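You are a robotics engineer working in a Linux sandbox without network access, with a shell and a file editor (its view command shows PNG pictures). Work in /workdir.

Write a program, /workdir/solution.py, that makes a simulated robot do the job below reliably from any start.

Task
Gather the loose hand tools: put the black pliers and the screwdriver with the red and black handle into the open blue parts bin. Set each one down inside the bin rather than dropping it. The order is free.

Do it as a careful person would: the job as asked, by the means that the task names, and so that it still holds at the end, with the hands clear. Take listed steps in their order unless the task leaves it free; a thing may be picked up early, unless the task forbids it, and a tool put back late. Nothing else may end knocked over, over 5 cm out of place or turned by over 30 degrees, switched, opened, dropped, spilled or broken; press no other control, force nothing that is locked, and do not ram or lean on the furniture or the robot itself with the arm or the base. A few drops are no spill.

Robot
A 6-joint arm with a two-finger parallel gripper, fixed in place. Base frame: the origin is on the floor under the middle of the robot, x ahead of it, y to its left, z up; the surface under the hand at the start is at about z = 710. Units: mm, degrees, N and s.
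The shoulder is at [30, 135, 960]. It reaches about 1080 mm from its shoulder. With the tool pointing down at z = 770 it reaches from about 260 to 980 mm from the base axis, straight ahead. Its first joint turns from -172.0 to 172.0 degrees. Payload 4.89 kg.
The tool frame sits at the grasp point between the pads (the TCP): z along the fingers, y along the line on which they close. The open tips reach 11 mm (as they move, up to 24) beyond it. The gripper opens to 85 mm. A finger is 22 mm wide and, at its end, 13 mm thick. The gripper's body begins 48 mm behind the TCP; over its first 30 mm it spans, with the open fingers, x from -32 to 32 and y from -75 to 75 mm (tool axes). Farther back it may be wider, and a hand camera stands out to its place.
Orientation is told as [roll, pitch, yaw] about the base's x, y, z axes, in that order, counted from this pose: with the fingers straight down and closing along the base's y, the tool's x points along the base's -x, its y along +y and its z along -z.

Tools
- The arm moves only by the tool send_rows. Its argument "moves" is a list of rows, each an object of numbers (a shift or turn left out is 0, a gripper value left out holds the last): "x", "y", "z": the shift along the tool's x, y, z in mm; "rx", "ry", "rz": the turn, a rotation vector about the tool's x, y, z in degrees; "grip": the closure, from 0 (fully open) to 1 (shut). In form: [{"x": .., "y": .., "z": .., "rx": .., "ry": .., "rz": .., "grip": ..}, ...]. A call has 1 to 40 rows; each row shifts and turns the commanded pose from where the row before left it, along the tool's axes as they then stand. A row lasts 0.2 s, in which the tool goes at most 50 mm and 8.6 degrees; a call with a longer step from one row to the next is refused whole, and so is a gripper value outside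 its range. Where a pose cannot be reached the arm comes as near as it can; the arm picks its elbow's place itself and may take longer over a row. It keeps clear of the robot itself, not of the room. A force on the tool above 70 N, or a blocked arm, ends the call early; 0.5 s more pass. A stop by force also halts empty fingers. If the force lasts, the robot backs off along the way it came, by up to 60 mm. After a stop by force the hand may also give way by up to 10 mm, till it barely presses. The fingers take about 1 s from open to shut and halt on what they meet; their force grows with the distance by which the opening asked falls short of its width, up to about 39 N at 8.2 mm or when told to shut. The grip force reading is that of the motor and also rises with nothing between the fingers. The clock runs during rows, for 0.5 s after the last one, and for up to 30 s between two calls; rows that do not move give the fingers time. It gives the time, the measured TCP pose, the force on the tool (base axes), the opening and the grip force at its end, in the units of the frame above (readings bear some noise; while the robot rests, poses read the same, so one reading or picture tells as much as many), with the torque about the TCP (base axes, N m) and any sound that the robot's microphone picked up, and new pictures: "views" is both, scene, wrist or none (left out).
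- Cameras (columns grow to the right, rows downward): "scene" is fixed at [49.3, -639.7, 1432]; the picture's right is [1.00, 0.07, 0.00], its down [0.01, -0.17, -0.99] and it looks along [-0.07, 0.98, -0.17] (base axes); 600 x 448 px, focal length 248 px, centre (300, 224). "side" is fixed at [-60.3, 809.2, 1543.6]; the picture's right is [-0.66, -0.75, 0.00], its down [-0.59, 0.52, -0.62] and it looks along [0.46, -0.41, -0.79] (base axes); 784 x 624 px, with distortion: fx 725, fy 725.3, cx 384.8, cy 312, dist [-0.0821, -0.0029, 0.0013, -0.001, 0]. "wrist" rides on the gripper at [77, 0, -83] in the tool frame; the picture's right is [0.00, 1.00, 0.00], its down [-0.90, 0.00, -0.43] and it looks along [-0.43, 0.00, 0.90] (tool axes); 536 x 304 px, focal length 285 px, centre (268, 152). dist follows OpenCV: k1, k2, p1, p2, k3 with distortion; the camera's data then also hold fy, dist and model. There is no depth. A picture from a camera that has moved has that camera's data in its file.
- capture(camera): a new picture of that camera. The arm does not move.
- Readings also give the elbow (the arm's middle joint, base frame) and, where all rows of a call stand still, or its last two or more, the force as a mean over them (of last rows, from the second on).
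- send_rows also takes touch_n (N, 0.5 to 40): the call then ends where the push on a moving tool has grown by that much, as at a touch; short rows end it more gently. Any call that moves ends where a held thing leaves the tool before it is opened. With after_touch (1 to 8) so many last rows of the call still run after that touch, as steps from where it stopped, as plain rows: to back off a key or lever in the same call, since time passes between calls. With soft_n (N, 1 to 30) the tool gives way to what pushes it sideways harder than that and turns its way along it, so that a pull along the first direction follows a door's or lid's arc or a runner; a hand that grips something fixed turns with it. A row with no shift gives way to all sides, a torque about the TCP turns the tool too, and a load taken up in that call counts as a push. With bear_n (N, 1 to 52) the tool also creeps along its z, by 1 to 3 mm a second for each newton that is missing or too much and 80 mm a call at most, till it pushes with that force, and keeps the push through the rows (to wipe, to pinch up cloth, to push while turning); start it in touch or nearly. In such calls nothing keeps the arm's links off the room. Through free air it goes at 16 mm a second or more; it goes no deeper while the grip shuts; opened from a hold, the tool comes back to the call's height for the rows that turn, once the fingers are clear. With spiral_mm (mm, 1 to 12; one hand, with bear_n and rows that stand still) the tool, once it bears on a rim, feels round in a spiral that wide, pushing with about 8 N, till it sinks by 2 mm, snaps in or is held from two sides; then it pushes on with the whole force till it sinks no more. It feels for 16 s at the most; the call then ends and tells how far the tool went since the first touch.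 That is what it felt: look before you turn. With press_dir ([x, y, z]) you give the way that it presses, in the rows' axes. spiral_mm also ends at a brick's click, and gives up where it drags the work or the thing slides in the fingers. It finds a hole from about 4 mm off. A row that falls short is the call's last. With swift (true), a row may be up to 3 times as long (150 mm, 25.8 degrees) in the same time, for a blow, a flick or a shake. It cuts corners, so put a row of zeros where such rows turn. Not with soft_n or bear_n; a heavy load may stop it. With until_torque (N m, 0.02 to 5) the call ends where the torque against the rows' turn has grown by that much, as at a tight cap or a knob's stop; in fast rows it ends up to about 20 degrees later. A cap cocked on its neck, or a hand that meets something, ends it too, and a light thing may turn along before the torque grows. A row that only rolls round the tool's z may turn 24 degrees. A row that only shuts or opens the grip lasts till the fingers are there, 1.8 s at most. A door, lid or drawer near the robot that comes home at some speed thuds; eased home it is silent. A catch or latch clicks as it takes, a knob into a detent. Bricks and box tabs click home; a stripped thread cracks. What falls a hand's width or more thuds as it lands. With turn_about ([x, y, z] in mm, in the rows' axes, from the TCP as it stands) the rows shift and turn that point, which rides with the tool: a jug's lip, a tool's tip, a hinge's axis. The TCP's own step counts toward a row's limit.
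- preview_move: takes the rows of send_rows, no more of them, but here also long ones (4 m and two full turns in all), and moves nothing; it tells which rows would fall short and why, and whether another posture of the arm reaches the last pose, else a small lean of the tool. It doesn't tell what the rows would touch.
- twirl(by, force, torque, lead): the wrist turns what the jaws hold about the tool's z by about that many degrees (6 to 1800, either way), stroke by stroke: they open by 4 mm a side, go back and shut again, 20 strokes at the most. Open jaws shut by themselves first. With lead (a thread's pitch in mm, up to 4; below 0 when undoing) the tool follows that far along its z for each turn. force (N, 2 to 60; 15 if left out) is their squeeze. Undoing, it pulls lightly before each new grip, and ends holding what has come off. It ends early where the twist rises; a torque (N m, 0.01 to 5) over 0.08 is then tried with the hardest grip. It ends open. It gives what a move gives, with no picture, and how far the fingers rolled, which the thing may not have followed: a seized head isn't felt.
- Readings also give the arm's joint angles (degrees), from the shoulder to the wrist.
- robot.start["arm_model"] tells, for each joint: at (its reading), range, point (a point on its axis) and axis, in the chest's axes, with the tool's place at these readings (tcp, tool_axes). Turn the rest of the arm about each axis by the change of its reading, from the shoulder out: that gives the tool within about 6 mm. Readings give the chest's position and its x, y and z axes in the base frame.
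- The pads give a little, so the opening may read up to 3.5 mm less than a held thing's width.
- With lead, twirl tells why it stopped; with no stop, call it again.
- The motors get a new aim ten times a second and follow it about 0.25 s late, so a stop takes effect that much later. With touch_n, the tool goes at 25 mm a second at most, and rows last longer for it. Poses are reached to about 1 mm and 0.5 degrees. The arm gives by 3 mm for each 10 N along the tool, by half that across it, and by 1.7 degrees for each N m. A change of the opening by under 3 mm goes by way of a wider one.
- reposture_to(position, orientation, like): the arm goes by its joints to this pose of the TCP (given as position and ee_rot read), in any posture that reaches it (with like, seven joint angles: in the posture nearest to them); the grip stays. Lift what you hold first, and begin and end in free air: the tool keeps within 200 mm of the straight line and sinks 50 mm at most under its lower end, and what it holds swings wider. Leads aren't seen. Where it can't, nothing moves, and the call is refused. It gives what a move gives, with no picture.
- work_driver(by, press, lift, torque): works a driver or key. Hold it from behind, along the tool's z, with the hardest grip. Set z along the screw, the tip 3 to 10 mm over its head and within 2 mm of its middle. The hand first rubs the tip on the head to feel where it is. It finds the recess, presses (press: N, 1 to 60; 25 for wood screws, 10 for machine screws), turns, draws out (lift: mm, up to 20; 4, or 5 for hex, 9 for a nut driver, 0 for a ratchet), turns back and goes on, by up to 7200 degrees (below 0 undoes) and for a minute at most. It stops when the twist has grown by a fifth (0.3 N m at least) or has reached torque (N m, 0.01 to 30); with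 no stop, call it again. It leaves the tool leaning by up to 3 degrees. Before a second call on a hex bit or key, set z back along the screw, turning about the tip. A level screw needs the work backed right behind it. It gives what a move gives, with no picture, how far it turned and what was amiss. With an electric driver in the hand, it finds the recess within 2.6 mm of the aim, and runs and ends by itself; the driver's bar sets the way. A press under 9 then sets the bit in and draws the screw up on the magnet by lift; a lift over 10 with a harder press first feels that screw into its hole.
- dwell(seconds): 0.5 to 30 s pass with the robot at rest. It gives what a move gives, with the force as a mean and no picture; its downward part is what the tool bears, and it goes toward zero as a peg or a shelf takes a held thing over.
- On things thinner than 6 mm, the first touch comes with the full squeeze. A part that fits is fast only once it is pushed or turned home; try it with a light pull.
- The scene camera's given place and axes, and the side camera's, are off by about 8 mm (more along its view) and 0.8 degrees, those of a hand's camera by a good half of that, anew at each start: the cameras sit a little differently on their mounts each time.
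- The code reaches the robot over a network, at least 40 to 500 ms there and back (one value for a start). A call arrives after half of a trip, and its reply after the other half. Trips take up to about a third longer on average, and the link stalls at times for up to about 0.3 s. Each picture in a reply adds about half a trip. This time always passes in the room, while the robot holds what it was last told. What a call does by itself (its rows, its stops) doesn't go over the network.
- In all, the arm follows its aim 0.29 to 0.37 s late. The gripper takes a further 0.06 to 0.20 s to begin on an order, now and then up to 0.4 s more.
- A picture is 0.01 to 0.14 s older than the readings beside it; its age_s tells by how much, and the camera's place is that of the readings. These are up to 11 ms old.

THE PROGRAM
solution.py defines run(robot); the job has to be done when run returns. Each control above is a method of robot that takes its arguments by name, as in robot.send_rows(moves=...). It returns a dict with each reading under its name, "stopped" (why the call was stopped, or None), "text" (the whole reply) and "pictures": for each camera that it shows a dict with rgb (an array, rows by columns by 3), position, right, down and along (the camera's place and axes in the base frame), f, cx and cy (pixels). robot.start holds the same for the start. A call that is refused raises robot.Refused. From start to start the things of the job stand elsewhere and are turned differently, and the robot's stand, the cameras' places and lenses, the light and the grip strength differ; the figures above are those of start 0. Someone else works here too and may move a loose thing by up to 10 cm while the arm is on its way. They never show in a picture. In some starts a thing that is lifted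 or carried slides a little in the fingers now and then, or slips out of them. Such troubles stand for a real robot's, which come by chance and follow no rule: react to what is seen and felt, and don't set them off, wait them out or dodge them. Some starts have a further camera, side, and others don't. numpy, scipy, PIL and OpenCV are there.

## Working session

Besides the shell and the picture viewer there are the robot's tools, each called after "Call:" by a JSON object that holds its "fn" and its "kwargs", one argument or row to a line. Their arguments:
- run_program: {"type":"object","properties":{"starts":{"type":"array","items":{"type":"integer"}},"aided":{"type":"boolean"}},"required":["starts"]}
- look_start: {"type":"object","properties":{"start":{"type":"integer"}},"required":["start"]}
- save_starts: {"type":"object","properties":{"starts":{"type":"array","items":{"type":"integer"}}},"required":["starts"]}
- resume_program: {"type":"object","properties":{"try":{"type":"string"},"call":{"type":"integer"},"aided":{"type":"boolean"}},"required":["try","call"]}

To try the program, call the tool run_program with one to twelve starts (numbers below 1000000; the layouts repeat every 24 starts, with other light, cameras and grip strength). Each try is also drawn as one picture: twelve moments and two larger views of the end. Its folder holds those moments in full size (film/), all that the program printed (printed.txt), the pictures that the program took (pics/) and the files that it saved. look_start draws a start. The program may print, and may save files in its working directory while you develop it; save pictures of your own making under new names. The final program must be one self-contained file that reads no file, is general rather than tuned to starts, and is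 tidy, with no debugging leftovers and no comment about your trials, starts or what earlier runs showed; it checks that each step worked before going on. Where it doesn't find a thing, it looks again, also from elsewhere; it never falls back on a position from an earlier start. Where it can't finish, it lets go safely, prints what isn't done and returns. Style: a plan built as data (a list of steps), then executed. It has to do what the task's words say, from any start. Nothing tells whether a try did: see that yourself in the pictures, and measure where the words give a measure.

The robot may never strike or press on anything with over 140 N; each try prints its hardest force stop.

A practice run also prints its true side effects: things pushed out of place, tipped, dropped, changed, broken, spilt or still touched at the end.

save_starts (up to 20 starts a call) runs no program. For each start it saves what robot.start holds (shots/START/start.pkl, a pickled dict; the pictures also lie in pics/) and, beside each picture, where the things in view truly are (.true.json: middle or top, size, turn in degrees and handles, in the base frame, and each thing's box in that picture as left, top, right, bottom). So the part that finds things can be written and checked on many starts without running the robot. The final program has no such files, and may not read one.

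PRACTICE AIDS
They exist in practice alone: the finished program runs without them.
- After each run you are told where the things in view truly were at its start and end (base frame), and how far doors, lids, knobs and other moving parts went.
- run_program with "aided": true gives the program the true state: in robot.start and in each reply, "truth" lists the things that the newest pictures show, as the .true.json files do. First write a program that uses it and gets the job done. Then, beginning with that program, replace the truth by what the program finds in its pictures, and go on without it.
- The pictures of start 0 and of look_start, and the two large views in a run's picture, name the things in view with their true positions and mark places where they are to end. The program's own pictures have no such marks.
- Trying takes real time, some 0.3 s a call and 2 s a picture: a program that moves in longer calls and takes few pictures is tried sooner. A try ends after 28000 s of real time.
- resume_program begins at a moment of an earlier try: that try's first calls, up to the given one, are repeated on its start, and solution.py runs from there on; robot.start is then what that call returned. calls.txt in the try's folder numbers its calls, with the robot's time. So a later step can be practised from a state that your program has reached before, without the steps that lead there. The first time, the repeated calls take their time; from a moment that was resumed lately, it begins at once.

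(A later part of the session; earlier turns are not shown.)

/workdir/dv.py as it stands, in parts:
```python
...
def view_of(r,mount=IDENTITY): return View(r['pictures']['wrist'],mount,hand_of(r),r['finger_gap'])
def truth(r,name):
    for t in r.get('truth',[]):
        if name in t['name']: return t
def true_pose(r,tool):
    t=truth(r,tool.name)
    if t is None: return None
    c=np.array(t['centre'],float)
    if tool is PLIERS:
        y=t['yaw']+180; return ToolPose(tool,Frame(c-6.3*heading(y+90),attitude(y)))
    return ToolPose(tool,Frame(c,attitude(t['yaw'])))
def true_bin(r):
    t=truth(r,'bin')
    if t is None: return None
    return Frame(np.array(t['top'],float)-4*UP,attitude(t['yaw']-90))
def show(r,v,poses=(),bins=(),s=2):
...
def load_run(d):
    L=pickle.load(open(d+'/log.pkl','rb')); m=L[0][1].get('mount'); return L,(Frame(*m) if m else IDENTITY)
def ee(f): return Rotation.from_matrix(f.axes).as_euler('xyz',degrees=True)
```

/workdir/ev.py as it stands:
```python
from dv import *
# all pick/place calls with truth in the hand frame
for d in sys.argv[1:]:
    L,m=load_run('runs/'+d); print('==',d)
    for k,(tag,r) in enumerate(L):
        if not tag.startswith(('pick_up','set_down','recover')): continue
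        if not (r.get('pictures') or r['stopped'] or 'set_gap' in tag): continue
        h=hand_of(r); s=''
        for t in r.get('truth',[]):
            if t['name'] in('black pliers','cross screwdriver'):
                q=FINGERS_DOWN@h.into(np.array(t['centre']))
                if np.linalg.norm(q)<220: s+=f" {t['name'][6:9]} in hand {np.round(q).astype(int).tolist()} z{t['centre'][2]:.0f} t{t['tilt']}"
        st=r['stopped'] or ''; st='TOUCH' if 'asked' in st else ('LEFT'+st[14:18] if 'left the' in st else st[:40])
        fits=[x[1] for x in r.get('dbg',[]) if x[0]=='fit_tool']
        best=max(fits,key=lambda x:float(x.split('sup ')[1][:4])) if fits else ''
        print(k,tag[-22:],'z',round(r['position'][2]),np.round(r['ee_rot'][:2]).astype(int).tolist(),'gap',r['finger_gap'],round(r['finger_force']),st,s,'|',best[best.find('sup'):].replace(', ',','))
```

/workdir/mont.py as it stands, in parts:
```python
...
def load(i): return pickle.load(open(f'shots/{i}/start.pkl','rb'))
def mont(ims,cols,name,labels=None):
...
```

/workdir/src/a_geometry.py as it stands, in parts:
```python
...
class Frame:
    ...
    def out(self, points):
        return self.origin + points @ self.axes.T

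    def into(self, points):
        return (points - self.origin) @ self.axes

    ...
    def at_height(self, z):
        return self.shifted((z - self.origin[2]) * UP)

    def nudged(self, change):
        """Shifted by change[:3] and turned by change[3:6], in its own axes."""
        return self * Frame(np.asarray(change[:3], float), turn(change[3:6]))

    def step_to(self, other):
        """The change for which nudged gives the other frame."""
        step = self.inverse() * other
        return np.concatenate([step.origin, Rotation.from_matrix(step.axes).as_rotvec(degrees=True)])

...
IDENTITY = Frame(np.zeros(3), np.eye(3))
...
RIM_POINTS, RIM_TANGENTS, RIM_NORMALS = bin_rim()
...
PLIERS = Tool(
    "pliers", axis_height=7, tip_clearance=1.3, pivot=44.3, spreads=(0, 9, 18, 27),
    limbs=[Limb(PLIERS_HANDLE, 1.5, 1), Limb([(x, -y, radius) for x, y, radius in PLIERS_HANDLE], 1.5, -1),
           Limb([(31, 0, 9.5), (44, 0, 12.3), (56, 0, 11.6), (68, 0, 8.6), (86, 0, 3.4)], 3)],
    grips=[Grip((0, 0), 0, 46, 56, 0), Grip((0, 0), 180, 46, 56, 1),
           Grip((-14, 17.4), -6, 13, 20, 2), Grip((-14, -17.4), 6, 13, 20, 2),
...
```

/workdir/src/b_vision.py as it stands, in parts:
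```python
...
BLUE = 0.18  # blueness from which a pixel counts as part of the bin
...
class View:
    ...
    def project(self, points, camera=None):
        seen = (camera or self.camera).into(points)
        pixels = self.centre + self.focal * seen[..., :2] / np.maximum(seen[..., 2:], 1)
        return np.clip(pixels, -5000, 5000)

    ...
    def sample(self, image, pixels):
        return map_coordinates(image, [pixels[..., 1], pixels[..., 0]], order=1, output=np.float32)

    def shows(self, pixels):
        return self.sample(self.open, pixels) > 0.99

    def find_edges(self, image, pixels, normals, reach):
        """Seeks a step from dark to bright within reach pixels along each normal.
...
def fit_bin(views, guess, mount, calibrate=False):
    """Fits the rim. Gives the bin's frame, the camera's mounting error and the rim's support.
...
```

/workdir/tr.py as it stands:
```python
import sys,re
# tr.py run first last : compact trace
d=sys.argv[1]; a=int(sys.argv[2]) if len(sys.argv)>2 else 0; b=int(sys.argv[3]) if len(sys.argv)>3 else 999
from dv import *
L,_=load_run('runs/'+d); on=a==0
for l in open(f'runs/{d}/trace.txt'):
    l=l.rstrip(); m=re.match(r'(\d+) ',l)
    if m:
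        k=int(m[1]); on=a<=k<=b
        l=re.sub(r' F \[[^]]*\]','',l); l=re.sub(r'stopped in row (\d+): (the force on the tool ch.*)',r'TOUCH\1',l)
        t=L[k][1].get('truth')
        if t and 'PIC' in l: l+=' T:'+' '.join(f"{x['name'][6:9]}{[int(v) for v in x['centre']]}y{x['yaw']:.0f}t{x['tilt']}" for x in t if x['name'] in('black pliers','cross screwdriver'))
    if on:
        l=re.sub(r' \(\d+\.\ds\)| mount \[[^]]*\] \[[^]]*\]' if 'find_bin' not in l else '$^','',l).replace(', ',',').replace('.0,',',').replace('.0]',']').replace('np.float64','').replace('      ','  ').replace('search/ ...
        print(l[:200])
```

```bash
cd /workdir && python ev.py 008_start18 008_start7 | cut -c1-200
```

```text
== 008_start18
13 pick_up z 763 [0, 0] gap 56.2 0   pli in hand [-1, 7, -46] z717 t0 | sup 0.85 inhand [-4.2,1.0,-41.6] [0.1,-1.9,0.2]
16 pick_up/feel_down z 730 [0, -2] gap 56.2 0 TOUCH  pli in hand [3, 5, -13] z717 t0 | 
17 pick_up z 733 [0, -2] gap 56.2 0   pli in hand [4, 7, -17] z717 t0 | sup 0.86 inhand [-0.2,0.6,-13.1] [0.1,1.0,0.2]
18 pick_up/set_gap z 734 [0, -2] gap 47.2 36   pli in hand [4, 7, -17] z717 t0 | 
19 pick_up z 885 [0, -2] gap 47.2 37   pli in hand [3, 7, -16] z869 t0 | sup 0.82 inhand [3.1,0.4,-14.8] [-0.1,4.5,0.1]
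20 set_down/line_up z 886 [-15, 2] gap 46.3 35   pli in hand [0, 7, -17] z868 t13 | sup 0.89 inhand [-1.7,-0.0,-14.0] [-0.9,5.5,0.4]
23 set_down/feel_down z 743 [-14, 2] gap 46.3 35 TOUCH  pli in hand [0, 7, -17] z725 t12 | 
24 down/rests_in_bin/view z 743 [-14, 2] gap 46.3 35   pli in hand [0, 7, -17] z725 t12 | sup 0.88 inhand [-1.8,-0.1,-14.3] [0.3,4.9,0.1]
25 et_down/let_go/set_gap z 743 [-14, 2] gap 53.2 0   pli in hand [-1, 6, -21] z721 t0 | 
36 pick_up z 782 [0, 0] gap 48.4 0   scr in hand [-52, 1, -57] z725 t0 | sup 0.90 inhand [-54.7,0.7,-56.1] [-0.1,1.1,179.7]
39 pick_up/feel_down z 732 [0, -1] gap 48.4 0 TOUCH  scr in hand [-45, 0, -6] z725 t0 | 
40 pick_up z 738 [0, -1] gap 48.4 0   scr in hand [-45, -1, -13] z725 t0 | sup 0.96 inhand [-44.6,-0.6,-10.9] [-0.1,0.3,-179.7]
41 pick_up/set_gap z 739 [0, -1] gap 33.1 36   scr in hand [-45, -1, -13] z725 t0 | 
42 pick_up z 886 [0, -1] gap 33.1 37   scr in hand [-45, -1, -13] z872 t0 | sup 0.78 inhand [-43.6,-0.4,-10.2] [0.0,0.2,-179.7]
43 set_down/line_up z 885 [0, 0] gap 0.0 28 LEFT 40:  pli in hand [0, -93, -164] z721 t0 scr in hand [-38, 81, -167] z718 t172 | 
48 pick_up z 785 [0, -20] gap 46.7 0   pli in hand [29, -155, -79] z721 t0 scr in hand [-49, 1, -53] z718 t173 | sup 0.89 inhand [-50.1,1.0,-44.6] [-0.1,-19.1,-179.9]
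51 pick_up/feel_down z 734 [0, -21] gap 46.7 0 TOUCH  pli in hand [51, -157, -34] z721 t0 scr in hand [-26, 0, -7] z718 t173 | 
52 pick_up z 741 [0, -21] gap 46.7 0   pli in hand [48, -156, -41] z721 t0 scr in hand [-29, 1, -14] z718 t173 | sup 1.00 inhand [-30.4,0.8,-3.1] [-0.1,-20.3,179.8]
53 pick_up/set_gap z 742 [0, -21] gap 30.5 37   pli in hand [48, -156, -41] z721 t0 scr in hand [-29, 1, -14] z718 t173 | 
54 pick_up z 885 [0, -21] gap 30.5 37   scr in hand [-30, 0, -15] z860 t173 | sup 0.69 inhand [-28.1,-0.0,-9.5] [-0.2,-12.3,-177.9]
55 set_down/line_up z 886 [0, 2] gap 30.5 37   pli in hand [-17, -32, -165] z721 t0 scr in hand [-30, 0, -15] z872 t164 | sup 0.60 inhand [-28.8,0.8,-8.7] [0.1,-12.7,-180.0]
57 set_down/feel_down z 765 [0, 1] gap 30.5 37 TOUCH  pli in hand [-23, -27, -45] z721 t0 scr in hand [-30, 1, -17] z749 t167 | 
58 down/rests_in_bin/view z 765 [0, 1] gap 30.5 37   pli in hand [-23, -27, -45] z721 t0 scr in hand [-30, 1, -16] z750 t167 | sup 0.79 inhand [-31.1,0.3,-6.0] [0.2,-18.6,179.3]
60 set_down/line_up z 886 [-10, -18] gap 30.5 36   pli in hand [-82, 54, -139] z721 t0 scr in hand [-30, 1, -17] z860 t166 | sup 0.43 inhand [-31.3,1.2,-5.4] [0.1,-17.9,179.6]
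61 recover/recover z 886 [0, -21] gap 0.0 30 LEFT 23:  scr in hand [-81, 108, -140] z725 t0 | 
71 pick_up z 781 [0, 0] gap 48.7 0   scr in hand [-51, 0, -56] z725 t0 | sup 0.90 inhand [-53.3,0.2,-55.1] [0.0,1.1,179.6]
74 pick_up/feel_down z 732 [0, -2] gap 48.7 0 TOUCH  scr in hand [-46, 0, -5] z725 t0 | 
75 pick_up z 739 [0, -2] gap 48.7 0   scr in hand [-46, 0, -13] z725 t0 | sup 1.00 inhand [-44.7,0.4,-10.4] [0.1,-0.3,179.9]
76 pick_up/set_gap z 739 [0, -2] gap 33.5 37   scr in hand [-46, 0, -13] z725 t0 | 
77 pick_up z 885 [0, -2] gap 0.0 30 LEFT 12:  scr in hand [-72, -77, -158] z725 t43 | 
87 pick_up z 784 [0, -10] gap 48.4 0   pli in hand [116, -126, -85] z721 t0 scr in hand [-58, -2, -49] z725 t43 | sup 0.85 inhand [-61.4,0.3,-44.7] [-0.2,-7.7,-179.6]
90 pick_up/feel_down z 733 [0, -13] gap 48.4 0 TOUCH  pli in hand [130, -129, -42] z721 t0 scr in hand [-41, -3, 1] z725 t43 | 
91 pick_up z 740 [0, -13] gap 48.4 0   pli in hand [129, -127, -49] z721 t0 scr in hand [-43, -1, -6] z725 t43 | sup 0.97 inhand [-43.3,1.4,0.3] [0.1,-9.6,179.7]
92 pick_up/set_gap z 740 [0, -13] gap 33.9 36   pli in hand [129, -127, -49] z721 t0 scr in hand [-42, -2, -6] z725 t42 | 
93 pick_up z 886 [0, -13] gap 33.9 37   scr in hand [-42, -3, -5] z871 t42 | sup 0.49 inhand [-42.3,0.7,1.7] [0.6,-18.3,177.6]
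95 over/recover/feel_down z 839 [0, -13] gap 33.9 37 TOUCH  scr in hand [-43, -2, -8] z821 t43 | 
96 recover/let_go/set_gap z 839 [0, -13] gap 40.6 0   scr in hand [-72, 34, -108] z718 t159 | 
105 pick_up z 783 [0, 0] gap 48.0 0   scr in hand [-51, -2, -65] z718 t157 | sup 0.90 inhand [-52.3,-1.3,-57.5] [0.3,0.6,179.7]
108 pick_up/feel_down z 732 [0, -1] gap 48.0 0 TOUCH  scr in hand [-46, 0, -13] z718 t157 | 
109 pick_up z 739 [0, -1] gap 48.0 0   scr in hand [-47, -1, -20] z718 t157 | sup 1.00 inhand [-45.6,0.3,-10.9] [0.3,0.0,179.9]
110 pick_up/set_gap z 739 [0, -1] gap 33.7 37   scr in hand [-47, 0, -20] z718 t157 | 
111 pick_up z 886 [0, -1] gap 33.7 37   scr in hand [-46, -1, -21] z864 t157 | sup 0.81 inhand [-45.1,0.3,-11.8] [0.1,1.4,-179.4]
112 set_down/line_up z 886 [0, 1] gap 33.7 37   pli in hand [-30, -30, -166] z721 t0 scr in hand [-47, 0, -20] z867 t157 | sup 0.82 inhand [-46.7,0.8,-8.2] [0.1,-2.1,179.4]
115 set_down/feel_down z 744 [10, 5] gap 33.7 37 TOUCH  pli in hand [-33, -44, -19] z721 t0 scr in hand [-46, -1, -20] z728 t168 | 
116 down/rests_in_bin/view z 744 [10, 5] gap 33.7 37   pli in hand [-33, -44, -19] z721 t0 scr in hand [-47, -1, -20] z728 t168 | sup 0.89 inhand [-47.8,0.2,-5.0] [0.1,-4.6,179.6]
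117 et_down/let_go/set_gap z 744 [10, 5] gap 40.6 0   pli in hand [-33, -43, -19] z721 t0 scr in hand [-47, -3, -26] z722 t173 | 
122 pick_up z 794 [-14, 10] gap 19.6 0   pli in hand [27, 32, -63] z721 t0 scr in hand [14, 71, -54] z722 t173 | sup 0.71 inhand [19.7,24.4,-46.8] [12.5,-23.7,-8.2]
== 008_start7
17 pick_up z 764 [0, 0] gap 56.4 0   pli in hand [1, 7, -47] z717 t0 | sup 0.87 inhand [0.0,0.5,-44.0] [0.2,-0.8,0.0]
20 pick_up/feel_down z 730 [0, -1] gap 56.4 0 TOUCH  pli in hand [0, 7, -13] z717 t0 | 
21 pick_up z 733 [0, -1] gap 56.4 0   pli in hand [1, 6, -16] z717 t0 | sup 0.84 inhand [-0.9,-0.5,-13.1] [0.4,0.8,0.1]
22 pick_up/set_gap z 733 [0, -1] gap 46.8 40   pli in hand [1, 6, -16] z717 t0 | 
23 pick_up z 811 [0, -1] gap 0.0 29 LEFT 8:   pli in hand [-2, 6, -94] z717 t0 | 
33 pick_up z 762 [0, 0] gap 56.2 0   pli in hand [1, 8, -45] z717 t0 | sup 0.87 inhand [-0.6,1.0,-43.0] [0.0,-0.6,0.2]
36 pick_up/feel_down z 730 [0, -1] gap 56.2 0 TOUCH  pli in hand [2, 6, -13] z717 t0 | 
37 pick_up z 732 [0, -1] gap 56.2 0   pli in hand [0, 7, -15] z717 t0 | sup 0.84 inhand [-3.9,0.1,-11.9] [0.3,0.4,0.3]
38 pick_up/set_gap z 732 [0, -1] gap 46.5 40   pli in hand [0, 7, -15] z717 t0 | 
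39 pick_up z 831 [0, -1] gap 0.0 30 LEFT 9:   pli in hand [-4, 2, -114] z717 t0 | 
49 pick_up z 761 [0, 0] gap 56.4 0   pli in hand [0, 8, -44] z717 t0 | sup 0.84 inhand [-1.0,0.7,-41.7] [0.2,-0.5,-0.2]
52 pick_up/feel_down z 730 [0, 0] gap 56.4 0 TOUCH  pli in hand [0, 8, -13] z717 t0 | 
53 pick_up z 733 [0, 0] gap 56.4 0   pli in hand [0, 8, -16] z717 t0 | sup 0.86 inhand [0.4,0.5,-14.0] [0.1,1.1,0.4]
54 pick_up/set_gap z 733 [0, 0] gap 46.9 40   pli in hand [1, 7, -16] z717 t0 | 
55 pick_up z 887 [0, 0] gap 46.0 39   pli in hand [-2, 7, -17] z870 t3 | sup 0.79 inhand [-1.5,-0.3,-16.0] [0.0,5.2,0.1]
56 set_down/line_up z 885 [0, -5] gap 46.0 37   pli in hand [-3, 6, -16] z868 t8 | sup 0.77 inhand [-3.1,-0.4,-14.5] [-1.7,7.4,0.3]
59 set_down/feel_down z 741 [-3, -8] gap 46.0 37 TOUCH  pli in hand [-3, 7, -18] z723 t10 | 
60 down/rests_in_bin/view z 741 [-3, -8] gap 46.0 38   pli in hand [-3, 7, -18] z723 t10 | sup 0.86 inhand [-4.2,-0.9,-15.6] [-2.3,8.0,-0.9]
61 et_down/let_go/set_gap z 741 [-3, -8] gap 53.5 0   pli in hand [-4, 7, -20] z721 t0 | 
72 pick_up z 784 [0, -15] gap 48.2 0   scr in hand [-57, 4, -46] z725 t0 | sup 0.96 inhand [-57.6,4.3,-43.7] [0.2,-15.1,-179.9]
75 pick_up/feel_down z 733 [0, -15] gap 48.2 0 TOUCH  scr in hand [-42, -2, 3] z725 t0 | 
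76 pick_up z 740 [0, -15] gap 48.2 0   scr in hand [-46, 0, -4] z725 t0 | sup 0.99 inhand [-47.5,0.4,0.3] [0.1,-15.1,180.0]
77 pick_up/set_gap z 740 [0, -15] gap 33.8 41   scr in hand [-46, 0, -4] z725 t0 | 
78 pick_up z 886 [0, -15] gap 33.8 41   scr in hand [-45, -1, -3] z871 t0 | sup 0.78 inhand [-46.7,0.2,-0.9] [0.0,-15.0,179.9]
79 set_down/line_up z 886 [16, -21] gap 33.0 41   pli in hand [-101, -69, -123] z721 t0 scr in hand [-46, -1, -4] z865 t13 | sup 0.76 inhand [-48.2,-0.4,1.1] [0.1,-15.3,179.6]
82 set_down/feel_down z 746 [16, -22] gap 33.0 40 TOUCH  pli in hand [-54, -31, 4] z721 t0 scr in hand [-44, 1, 1] z730 t11 | 
83 down/rests_in_bin/view z 746 [16, -22] gap 33.0 40   pli in hand [-55, -31, 4] z721 t0 scr in hand [-44, 1, 0] z730 t11 | sup 0.82 inhand [-47.3,0.9,7.2] [0.3,-21.1,178.9]
84 et_down/let_go/set_gap z 746 [16, -22] gap 39.6 0   pli in hand [-55, -32, 4] z721 t0 scr in hand [-44, 4, -1] z729 t0 | 
```

```bash
cd /workdir && cat > cal.py <<'EOF'
from dv import *
runs=sorted(glob.glob('runs/00[78]_*'))
D=[]
for d in runs:
    L,m=load_run(d)
    ks=[k for k,(t,r) in enumerate(L) if t.startswith('find_bin') and r.get('pictures')]
    b=[true_bin(L[k][1]) for k in ks if true_bin(L[k][1])]
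    print(d,ks,L[0][1]['table'],m.origin,ee(m),b[0].origin,b[0].yaw, truth(L[ks[-1]][1],'bin'))
EOF
python cal.py
```

```text
runs/007_start0 [2, 3, 4, 5, 6, 7] 704.2594709937655 [ 4.3 -3.6  1. ] [-0.1  0.2  0.1] [311. 645. 710.] -131.0 {'name': 'parts bin', 'top': [311.0, 645.0, 714.0], 'size': [136.0, 221.0], 'yaw': -41.0}
runs/007_start3 [2, 3, 4, 5, 6, 7, 8, 9] 709.2022723238103 [-0.3  0.1 -9.2] [-0.2  0.3 -0.1] [296. 805. 710.] -48.00000000000001 {'name': 'parts bin', 'top': [296.0, 805.0, 714.0], 'size': [136.0, 221.0], 'yaw': 42.0}
runs/008_start1 [2, 3, 4, 5, 6, 7, 8, 9, 10] 707.8294792974617 [-3.1 -4.1 -3.9] [0.4 0.2 0.4] [311. 876. 710.] 130.00000000000003 {'name': 'parts bin', 'top': [311.0, 876.0, 714.0], 'size': [136.0, 221.0], 'yaw': -140.0}
runs/008_start10 [2, 3, 4, 5, 6, 7, 8] 708.8913693041607 [ 1.6 -1.2 -5.1] [0.5 0.4 0.1] [251. 814. 710.] 129.00000000000003 {'name': 'parts bin', 'top': [251.0, 814.0, 714.0], 'size': [136.0, 221.0], 'yaw': -141.0}
runs/008_start18 [1, 2, 3, 4, 5, 6, 7] 707.6489187507757 [ 3.9 -1.3  5.8] [-0.2  0.4  0.1] [332. 891. 710.] 57.0 {'name': 'parts bin', 'top': [332.0, 891.0, 714.0], 'size': [136.0, 221.0], 'yaw': 147.0}
runs/008_start5 [2, 3, 4, 5, 6, 7, 8] 707.3417423053781 [ 4.7 -1.9 -0.1] [-0.  -0.3  0.2] [240. 819. 710.] -166.0 {'name': 'parts bin', 'top': [240.0, 819.0, 714.0], 'size': [136.0, 221.0], 'yaw': -76.0}
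runs/008_start7 [2, 3, 4, 5, 6, 7, 8] 708.4810049940265 [-1.6 -2.8 -6.6] [-0.  -0.1  0.4] [462. 723. 710.] -96.00000000000001 {'name': 'parts bin', 'top': [462.0, 723.0, 714.0], 'size': [136.0, 221.0], 'yaw': -6.0}
runs/008_start8 [2, 3, 4, 5, 6, 7, 8] 708.850186621219 [-0.8 -0.3  7.2] [0.3 0.3 0.3] [260. 784. 710.] -100.0 {'name': 'parts bin', 'top': [260.0, 784.0, 714.0], 'size': [136.0, 221.0], 'yaw': -10.0}
```

```bash
cd /workdir && cat > cal.py <<'EOF'
from dv import *
import dv
runs=sorted(glob.glob('runs/00[78]_*'))
def rim(length,width,height,front,backl,backh):
    edges = [((10 - length, width, height), (length - 10, width, height)),
             ((length - 10, -width, height), (10 - length, -width, height)),
             ((-backl, 10 - width, backh), (-backl, width - 10, backh)),
             ((length, width - 14, front), (length, 14 - width, front))]
    return np.concatenate([np.linspace(a, b, 25) for a, b in edges])
D=[]
for d in runs:
    L,m=load_run(d)
    ks=[k for k,(t,r) in enumerate(L) if t.startswith('find_bin') and r.get('pictures')]
    tb=true_bin(L[ks[-1]][1])
    views=[view_of(L[k][1],m) for k in ks]
    fr,m2,sup=fit_bin(views,tb.at_height(L[0][1]['table']),m,False)
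    obs=[]
    for v in views:
        px=v.project(fr.out(RIM_POINTS)); al=v.project(fr.out(RIM_POINTS+RIM_TANGENTS))-px; sc=np.linalg.norm(al,axis=1)+1e-9
        n=al[:,::-1]*(1,-1)/sc[:,None]
        e,c=v.find_edges(v.dark_bin,px,n,3*sc); c&=v.sample(v.blueness,e-2.5*n)>BLUE
        c&=((RIM_POINTS - fr.into(v.camera.origin)) * RIM_NORMALS).sum(axis=1) > 5
        c&=v.shows(px)
        obs.append((v,e,n,c))
    D.append((tb,m,obs))
def res(x,split=False):
    P=rim(*x[:6]); R=[]
    for i,(tb,m,obs) in enumerate(D):
        y=x[7+9*i:16+9*i]; fr=tb.nudged([y[0],y[1],0,0,0,y[2]]); mm=IDENTITY.nudged(y[3:])
        r=[(((v.project(fr.out(P),v.reported*mm)-e)*n).sum(1)+x[6])[c] for v,e,n,c in obs]
        R.append(np.concatenate(r)/0.3)
        if not split: R.append(y/np.array([.4,.4,.3,5,5,5,.4,.4,.4])*3)
    return R if split else np.concatenate(R)
x0=np.r_[117.4,75,125,68,117.4,125,0,np.concatenate([np.r_[0,0,0,IDENTITY.step_to(m)] for _,m,_ in D])]
s=least_squares(res,x0,loss='soft_l1')
np.set_printoptions(precision=2)
print(s.x[:7]); print(s.x[7:].reshape(-1,9)); print([round(float(np.std(r))*.3,2) for r in res(s.x,True)])
pickle.dump({d:s.x[7:].reshape(-1,9)[i] for i,d in enumerate(runs)},open('mounts.pkl','wb'))
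EOF
python cal.py
```

```text
[117.12  74.92 123.72  66.58 117.07 123.62  -0.33]
[[-0.29 -0.65 -0.44  4.42 -3.   -1.52 -0.04  0.12  0.24]
 [-0.03  0.47 -0.19 -0.03 -0.44 -6.89 -0.26  0.24 -0.26]
 [ 0.65 -0.62  0.03 -2.54 -4.11 -2.82  0.39  0.07  0.4 ]
 [-0.4  -0.21  0.5   1.61 -1.61 -2.95  0.45  0.46 -0.02]
 [-0.13  0.46 -0.11  3.86 -1.03  6.53 -0.13  0.4   0.44]
 [ 0.22  0.13 -0.49  4.86 -1.16  0.57  0.09 -0.37  0.48]
 [ 0.59  0.6  -0.25 -1.56 -3.01 -4.75  0.   -0.02  0.05]
 [-0.   -1.52  0.05 -1.12 -0.93  9.2   0.3   0.29  0.44]]
[0.21, 0.2, 0.3, 0.3, 0.3, 0.29, 0.24, 0.23]
```

```bash
cd /workdir && python - <<'EOF'
from dv import *
M=pickle.load(open('mounts.pkl','rb'))
ims=[];lab=[]
for d,ks in (('runs/008_start1',[160,161,174]),('runs/008_start18',[60,93,116]),('runs/008_start7',[79,83])):
    L,m=load_run(d); m=IDENTITY.nudged(M[d][3:])
    for k in ks:
        r=L[k][1]; v=view_of(r,m); a=(255*(r['pictures']['wrist']['rgb']/255.)**.7).astype(np.uint8)
        ims.append(a);lab.append(f'{d[-7:]} {k}')
mont(ims,3,'v/m.png',lab)
EOF
```

```text
(no output)
```

View /workdir/v/m.png

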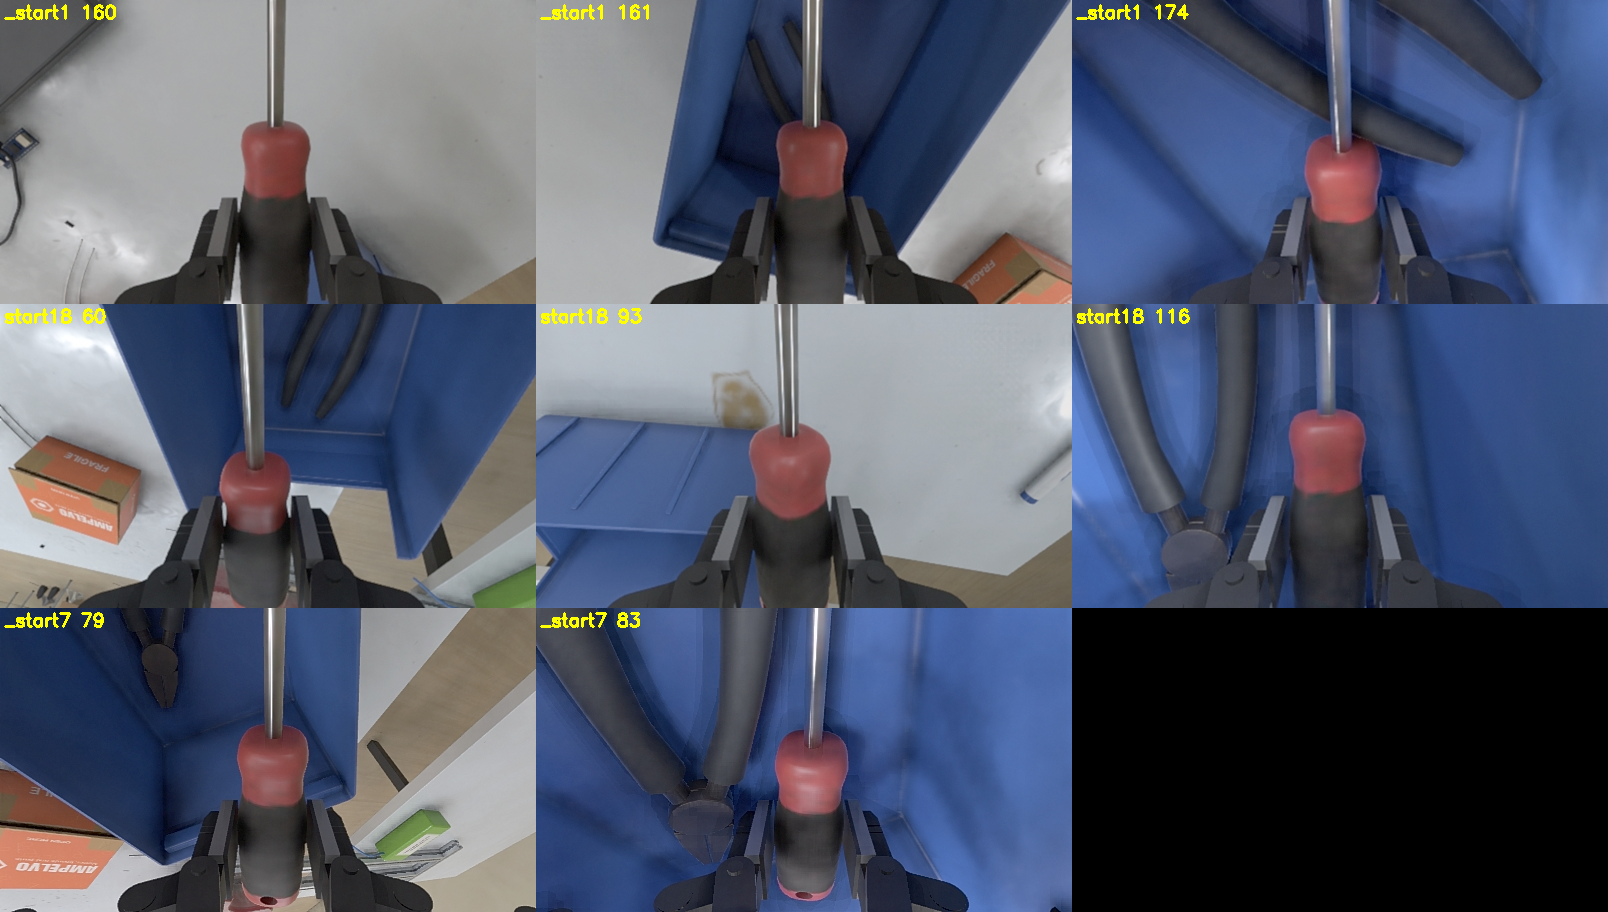

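```bash
cd /workdir && python tr.py 008_start5 20 34 | cut -c1-190; python ev.py 008_start8 008_start5| cut -c1-200
```

```text
20 pick_up/set_gap 85.4 err [1.8,-0.7,-0.3] [609,668.1,732.9] [-0.1,-1.7,60.6] gap 47.2 32.7 j -19.0
21 pick_up 89.0 err [2.2,0.2,0.2] [609.6,670.3,885.9] [0,-1.7,60.6] gap 47.2 33.1 j -19.0 PIC T:pli[606,678,870]y-120t0 scr[420,701,725]y59t0
  fit_tool pl [611.1,673.9,871.5] [-0,1.9,60.3] sp -0.3 sup 0.82 inhand [3.4,0.5,-14.5] [-0,3.6,-0.3]
  best_placement 1200 tool [18,-5,12] [0,0,-160] hand [21.9,-3,26.2] [0,-3.6,-159.7] cost 1.0
22 set_down/line_up 98.7 err [2.1,0.2,-0.1] [218.4,817.4,885] [0.1,-3.8,34.2] gap 47.2 32.2 j 36.2 PIC T:pli[220,826,870]y-146t2 scr[420,701,725]y59t0
  fit_tool pl [221.7,819.7,871.5] [-0.3,2.5,33.9] sp -0.9 sup 0.74 inhand [3.1,-0,-13.7] [-0.4,6.3,-0.3]
  fit_tool pl [221.8,819.7,871.5] [-0.2,2.6,33.9] sp -0.9 sup 0.72 inhand [3.1,-0,-13.7] [-0.3,6.4,-0.3]
  fit_tool pl [221.7,819.7,871.5] [-0.3,2.3,34] sp -0.9 sup 0.73 inhand [3.1,0,-13.8] [-0.4,6.1,-0.3]
  fit_tool pl [223.5,820.8,869.5] [-0.6,5.9,33.8] sp -1.1 sup 0.70 inhand [5,-0.1,-15.9] [-0.7,9.7,-0.4]
  fit_tool pl [217.6,816.8,866] [0.6,-23.9,34.8] sp 3.4 sup 0.61 inhand [-2.3,-0.1,-18.9] [0.6,-20.1,0.6]
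  fit_bin [239.4,817.7,707.3] [0,0,-166.4] sup 0.65 ov 0.96
  best_placement 1200 tool [19,-7,13.6] [0,0,-160] hand [23.3,-5.3,26.9] [0.4,-6.3,-159.7] cost 2.6
23 set_down/line_up 107.8 err [1.3,-0.1,-0.1] [214.7,817.1,885.3] [0.2,-6.3,33.7] gap 47.2 33.1 j 37.2
24 set_down/feel_down 115.0 err [1.7,0.8,0.4] [215.9,818.3,742.8] [0.2,-6.3,33.7] gap 47.2 32.7 j 37.2
25 set_down/feel_down 117.0 err [1.9,1.4,0] [215.7,818.1,737.5] [0.2,-6.3,33.7] gap 47.2 32.4 j 37.2  TOUCH6
26 set_down/rests_in_bin/view 118.5 err [1.4,1,0] [215.2,817.7,737.5] [0.2,-6.3,33.7] gap 47.2 32.3 j 37.2 PIC T:pli[217,827,721]y-147t1 scr[420,701,725]y59t0
  fit_tool pl [219.5,821.2,722] [1.1,1.5,33.6] sp -0.2 sup 0.79 inhand [3.7,0.5,-16] [0.9,7.8,-0.1]
  fit_tool pl [219.5,821.2,721.9] [1.2,1.4,33.7] sp -0.2 sup 0.79 inhand [3.8,0.5,-16.1] [1,7.7,-0.1]
  fit_tool pl [219.5,821.2,721.9] [1.1,1.2,33.7] sp -0.1 sup 0.79 inhand [3.7,0.5,-16.1] [0.9,7.5,-0.1]
  fit_tool pl [220.4,821.8,721.2] [1.1,1.5,33.7] sp -0.1 sup 0.80 inhand [4.8,0.5,-16.9] [0.9,7.8,-0]
  fit_tool pl [219.5,821.2,721.8] [1.1,1.1,33.7] sp -0.1 sup 0.79 inhand [3.7,0.5,-16.2] [0.9,7.4,-0.1]
27 set_down/let_go/set_gap 121.4 err [1.2,0.9,0.1] [215,817.6,737.6] [0.2,-6.3,33.7] gap 54.3 0.0 j 37.2
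28 set_down/let_go/rise 125.0 err [1.2,2,0.5] [215,818.7,1007.7] [0.2,-6.3,33.7] gap 54.3 0.1 j 37.2
29 find_tool/look 131.4 err [2,0.7,1.2] [196.4,793.5,1008.1] [-0.3,17.2,-152.4] gap 85.1 0.1 j -134.6 PIC T:pli[217,827,721]y-146t0 scr[420,701,725]y59t0
  spot_tool pl [221,823] 35 sp 0 sc 0.65;  [158,778] -145 sp 0 sc 0.40;  [236,787] -160 sp 27 sc 0.30;
  fit_tool pl [219.8,819.1,738.1] [3.5,-9.6,33.1] sp 0.1 sup 0.64 inhand [48.7,-10.5,-267.6] [4.9,7.5,-174.6]
  fit_tool pl [162.4,780.2,734.1] [1.6,1.4,-145.3] sp 0.7 sup 0.38 inhand [115.7,-2.7,-251.1] [-0.2,-15.7,7.3]
  fit_bin [240.1,818.9,707.3] [0,0,-166.2] sup 0.99 ov 0.96
30 find_tool/look 138.1 err [0.7,0.7,-0.4] [58.7,790,1153.1] [-0.1,-3.2,90.1] gap 85.1 0.1 j -9.9 PIC T:pli[217,827,721]y-146t0 scr[420,701,725]y59t0
  spot_tool sd [723,1249] 25 sp 0 sc 0.22;  [717,1192] -45 sp 0 sc 0.22;  [618,1288] 135 sp 0 sc 0.21;
31 find_tool/look 141.3 err [1.8,2.9,1.6] [60.9,671.4,1170] [-0.2,12,90.1] gap 85.1 0.1 j -10.5 PIC T:pli[217,827,721]y-146t0 scr[420,701,725]y59t0
  spot_tool sd [417,703] 60 sp 0 sc 0.74;  [369,616] -120 sp 0 sc 0.69;  [321,685] 135 sp 0 sc 0.32;
  fit_tool sd [419.9,701.7,722.8] [0,0.7,60.6] sp 0.0 sup 0.82 inhand [122,-357.5,-432.6] [6.1,-9.7,-30]
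  fit_tool sd [373.3,615.6,722.7] [-0,-0.3,-116.5] sp 0.0 sup 0.35 inhand [37.9,-310.7,-450.3] [-5.6,10.3,152.9]
32 find_tool/look 145.9 err [1.3,1.5,-1.3] [385.9,736,1004.5] [0,17.1,132.9] gap 85.1 0.2 j -70.8 PIC T:pli[217,827,721]y-146t0 scr[420,701,725]y59t0
  spot_tool sd [416,698] 60 sp 0 sc 0.74;  [365,611] -120 sp 0 sc 0.71;  [614,971] 105 sp 0 sc 0.34;
  fit_tool sd [418.9,698.4,722.2] [-0,0.4,59.2] sp 0.0 sup 0.88 inhand [35.2,1.4,-284.5] [16.4,-4.4,-74.3]
  fit_tool sd [371.5,609.3,722.3] [-0,-0.1,-116.2] sp 0.0 sup 0.40 inhand [3.6,96.8,-294.1] [-16,5.9,110.1]
  fit_bin [240.1,818.9,707.3] [0,0,-166.2] sup 0.00 ov 0.81
33 find_tool/find_bin/look 150.9 err [1.5,2.2,1.1] [196.7,797,1009.7] [0,17.2,-152.3] gap 85.1 0.1 j -134.5 PIC T:pli[217,827,721]y-146t0 scr[420,701,725]y59t0
  spot_bin [239.3,820.3,707.3] [0,0,-166]
34 find_tool/find_bin/look 160.2 err [1.6,1.4,0.8] [254.3,772.4,1030.2] [0.1,17,-71.9] gap 85.1 0.1 j 135.7
== 008_start8
15 pick_up z 766 [0, -5] gap 56.4 0   pli in hand [-2, 7, -49] z717 t0 | sup 0.88 inhand [-4.3,0.7,-43.6] [0.0,4.0,0.0]
18 pick_up/feel_down z 731 [0, -6] gap 56.4 0 TOUCH  pli in hand [2, 7, -14] z717 t0 | 
19 pick_up z 733 [0, -6] gap 56.4 0   pli in hand [2, 5, -16] z717 t0 | sup 0.86 inhand [-0.3,-0.8,-11.9] [-0.1,5.7,-0.0]
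20 pick_up/set_gap z 734 [0, -6] gap 47.0 28   pli in hand [3, 7, -17] z717 t0 | 
21 pick_up z 887 [0, -6] gap 47.0 28   pli in hand [2, 6, -17] z870 t0 | sup 0.80 inhand [2.9,0.3,-15.2] [0.8,9.4,-0.4]
22 set_down/line_up z 888 [-1, -9] gap 47.0 28   pli in hand [2, 6, -17] z871 t3 | sup 0.81 inhand [1.1,0.8,-12.9] [0.2,10.4,0.4]
23 set_down/line_up z 886 [0, -11] gap 47.0 28   pli in hand [3, 7, -18] z869 t5 | sup 0.91 inhand [0.4,0.8,-12.0] [-0.3,9.2,0.2]
25 /search/look_at/travel z 1011 [0, 17] gap 47.0 28   pli in hand [3, 7, -17] z994 t23 | 
26 ind_bin/look_at/travel z 1031 [0, 17] gap 47.0 27   pli in hand [2, 7, -17] z1014 t23 | 
28 ind_bin/look_at/travel z 1031 [0, 17] gap 47.0 28   pli in hand [3, 7, -17] z1014 t23 | 
29 et_down/line_up/travel z 886 [0, -9] gap 47.0 27   pli in hand [2, 7, -17] z870 t3 | sup 0.92 inhand [0.0,0.9,-12.0] [-0.7,9.2,0.9]
32 set_down/feel_down z 738 [0, -9] gap 47.0 28 TOUCH  pli in hand [2, 7, -18] z721 t1 | 
33 down/rests_in_bin/view z 738 [0, -9] gap 47.0 28   pli in hand [3, 6, -18] z721 t1 | sup 0.90 inhand [1.7,1.1,-14.5] [0.1,12.1,0.5]
34 et_down/let_go/set_gap z 738 [1, -9] gap 53.6 0   pli in hand [3, 6, -18] z721 t0 | 
73 pick_up z 786 [0, -1] gap 48.3 0   scr in hand [-51, -1, -61] z725 t0 | sup 0.90 inhand [-53.6,-0.1,-59.2] [-0.1,1.0,179.9]
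76 pick_up/feel_down z 732 [0, -2] gap 48.3 0 TOUCH  scr in hand [-46, 0, -6] z725 t0 | 
77 pick_up z 739 [0, -2] gap 48.3 0   scr in hand [-45, 0, -13] z725 t0 | sup 0.98 inhand [-43.3,0.5,-10.8] [-0.2,0.1,179.9]
78 pick_up/set_gap z 739 [0, -2] gap 33.8 28   scr in hand [-45, 0, -13] z725 t0 | 
79 pick_up z 886 [0, -2] gap 33.8 28   scr in hand [-45, 1, -13] z872 t0 | sup 0.81 inhand [-43.2,0.6,-10.0] [-0.1,-0.9,179.1]
80 set_down/line_up z 888 [-15, -8] gap 33.8 28   pli in hand [-66, 83, -143] z721 t0 scr in hand [-44, -1, -13] z870 t16 | sup 0.69 inhand [-44.5,1.0,-7.0] [-0.1,-3.1,178.9]
83 set_down/feel_down z 744 [-15, -10] gap 33.8 28 TOUCH  pli in hand [-50, 47, -2] z721 t0 scr in hand [-44, 1, -7] z730 t15 | 
84 down/rests_in_bin/view z 744 [-15, -10] gap 33.8 28   pli in hand [-50, 47, -2] z721 t0 scr in hand [-44, 1, -7] z730 t15 | sup 0.78 inhand [-44.8,1.9,-0.6] [-0.2,-7.9,177.5]
85 et_down/let_go/set_gap z 744 [-15, -10] gap 41.4 0   pli in hand [-51, 49, -2] z721 t0 scr in hand [-44, -2, -9] z729 t0 | 
155 pick_up z 823 [-10, 10] gap 48.2 0   pli in hand [-32, 64, -99] z721 t0 scr in hand [-29, 13, -99] z729 t0 | sup 0.60 inhand [-30.5,14.2,-83.7] [-13.5,23.4,168.7]
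157 pick_up/feel_down z 810 [-8, 10] gap 48.2 0 TOUCH  pli in hand [-44, 58, -90] z721 t0 scr in hand [-37, 7, -88] z729 t0 | 
== 008_start5
15 pick_up z 763 [0, 0] gap 56.6 0   pli in hand [-1, 7, -46] z717 t0 scr in hand [-70, 182, -37] z725 t0 | sup 0.88 inhand [-4.5,1.2,-42.6] [-0.0,-1.1,-0.2]
18 pick_up/feel_down z 730 [0, -2] gap 56.6 0 TOUCH  pli in hand [4, 6, -13] z717 t0 scr in hand [-66, 180, -3] z725 t0 | 
19 pick_up z 733 [0, -2] gap 56.6 0   pli in hand [5, 6, -16] z717 t0 scr in hand [-64, 181, -6] z725 t0 | sup 0.85 inhand [1.1,0.2,-12.9] [-0.0,0.9,-0.3]
20 pick_up/set_gap z 733 [0, -2] gap 47.2 33   pli in hand [5, 7, -16] z717 t0 scr in hand [-64, 181, -6] z725 t0 | 
21 pick_up z 886 [0, -2] gap 47.2 33   pli in hand [4, 7, -16] z870 t0 | sup 0.82 inhand [3.4,0.5,-14.5] [-0.0,3.6,-0.3]
22 set_down/line_up z 885 [0, -4] gap 47.2 32   pli in hand [5, 6, -15] z870 t2 | sup 0.74 inhand [3.1,-0.0,-13.7] [-0.4,6.3,-0.3]
25 set_down/feel_down z 738 [0, -6] gap 47.2 32 TOUCH  pli in hand [5, 6, -17] z721 t1 | 
26 down/rests_in_bin/view z 738 [0, -6] gap 47.2 32   pli in hand [5, 7, -17] z721 t1 | sup 0.80 inhand [4.8,0.5,-16.9] [0.9,7.8,-0.0]
27 et_down/let_go/set_gap z 738 [0, -6] gap 54.3 0   pli in hand [5, 7, -17] z721 t0 | 
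39 pick_up z 784 [0, 0] gap 48.2 0   scr in hand [52, 1, -59] z725 t0 | sup 0.85 inhand [51.6,1.6,-60.0] [0.1,1.2,-0.1]
42 pick_up/feel_down z 732 [0, 2] gap 48.2 0 TOUCH  scr in hand [49, 0, -5] z725 t0 | 
43 pick_up z 738 [0, 2] gap 48.2 0   scr in hand [49, -1, -12] z725 t0 | sup 0.96 inhand [48.5,-0.6,-11.6] [0.1,0.3,-0.3]
44 pick_up/set_gap z 738 [0, 2] gap 33.5 32   scr in hand [49, -1, -12] z725 t0 | 
45 pick_up z 885 [0, 2] gap 33.5 33   scr in hand [49, -1, -12] z872 t0 | sup 0.89 inhand [48.3,-0.5,-14.4] [-0.0,2.1,-1.2]
46 set_down/line_up z 886 [15, -2] gap 33.5 33   pli in hand [22, -59, -155] z721 t0 scr in hand [49, -1, -12] z876 t16 | sup 0.69 inhand [47.5,-1.5,-6.5] [0.2,-5.8,-2.2]
47 set_down/line_up z 885 [15, 12] gap 33.5 33   pli in hand [76, -88, -133] z721 t0 scr in hand [48, -1, -12] z864 t19 | sup 0.74 inhand [46.5,-0.4,-13.3] [0.2,5.2,-2.0]
50 set_down/feel_down z 751 [0, 8] gap 33.5 32 TOUCH  pli in hand [62, -37, -21] z721 t0 scr in hand [49, -1, -9] z735 t5 | 
51 down/rests_in_bin/view z 751 [0, 9] gap 33.5 33   pli in hand [63, -37, -21] z721 t0 scr in hand [49, -1, -9] z735 t5 | sup 0.76 inhand [48.8,-0.3,-10.1] [0.2,-0.5,-1.6]
52 et_down/let_go/set_gap z 751 [0, 9] gap 40.5 0   pli in hand [63, -37, -21] z721 t0 scr in hand [48, 4, -15] z729 t1 | 
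113 pick_up z 821 [1, 0] gap 48.2 0   pli in hand [-63, 45, -101] z721 t0 scr in hand [-51, 4, -92] z729 t0 | sup 0.42 inhand [-53.2,5.6,-79.9] [-1.8,19.8,174.6]
```

```bash
cd /workdir && python - <<'EOF'
from dv import *
M=pickle.load(open('mounts.pkl','rb'))
ims=[];lab=[]
for d,ks in (('runs/008_start5',[15,19,29]),('runs/008_start8',[19,35+1]),('runs/008_start7',[17])):
    L,m=load_run(d); m=IDENTITY.nudged(M[d][3:])
    for k in ks:
        r=L[k][1]; v=view_of(r,m); p=true_pose(r,PLIERS)
        a=show(r,v,[p],s=3)
        c=v.project(p.frame.origin)*3; x=int(np.clip(c[0]-380,0,a.shape[1]-760)); 
        ims.append(cv2.resize(a[:, x:x+760],None,fx=.7,fy=.7,interpolation=cv2.INTER_AREA));lab.append(f'{d[-7:]} {k}')
mont(ims,3,'v/m.png',lab)
EOF
```

```text
(no output)
```

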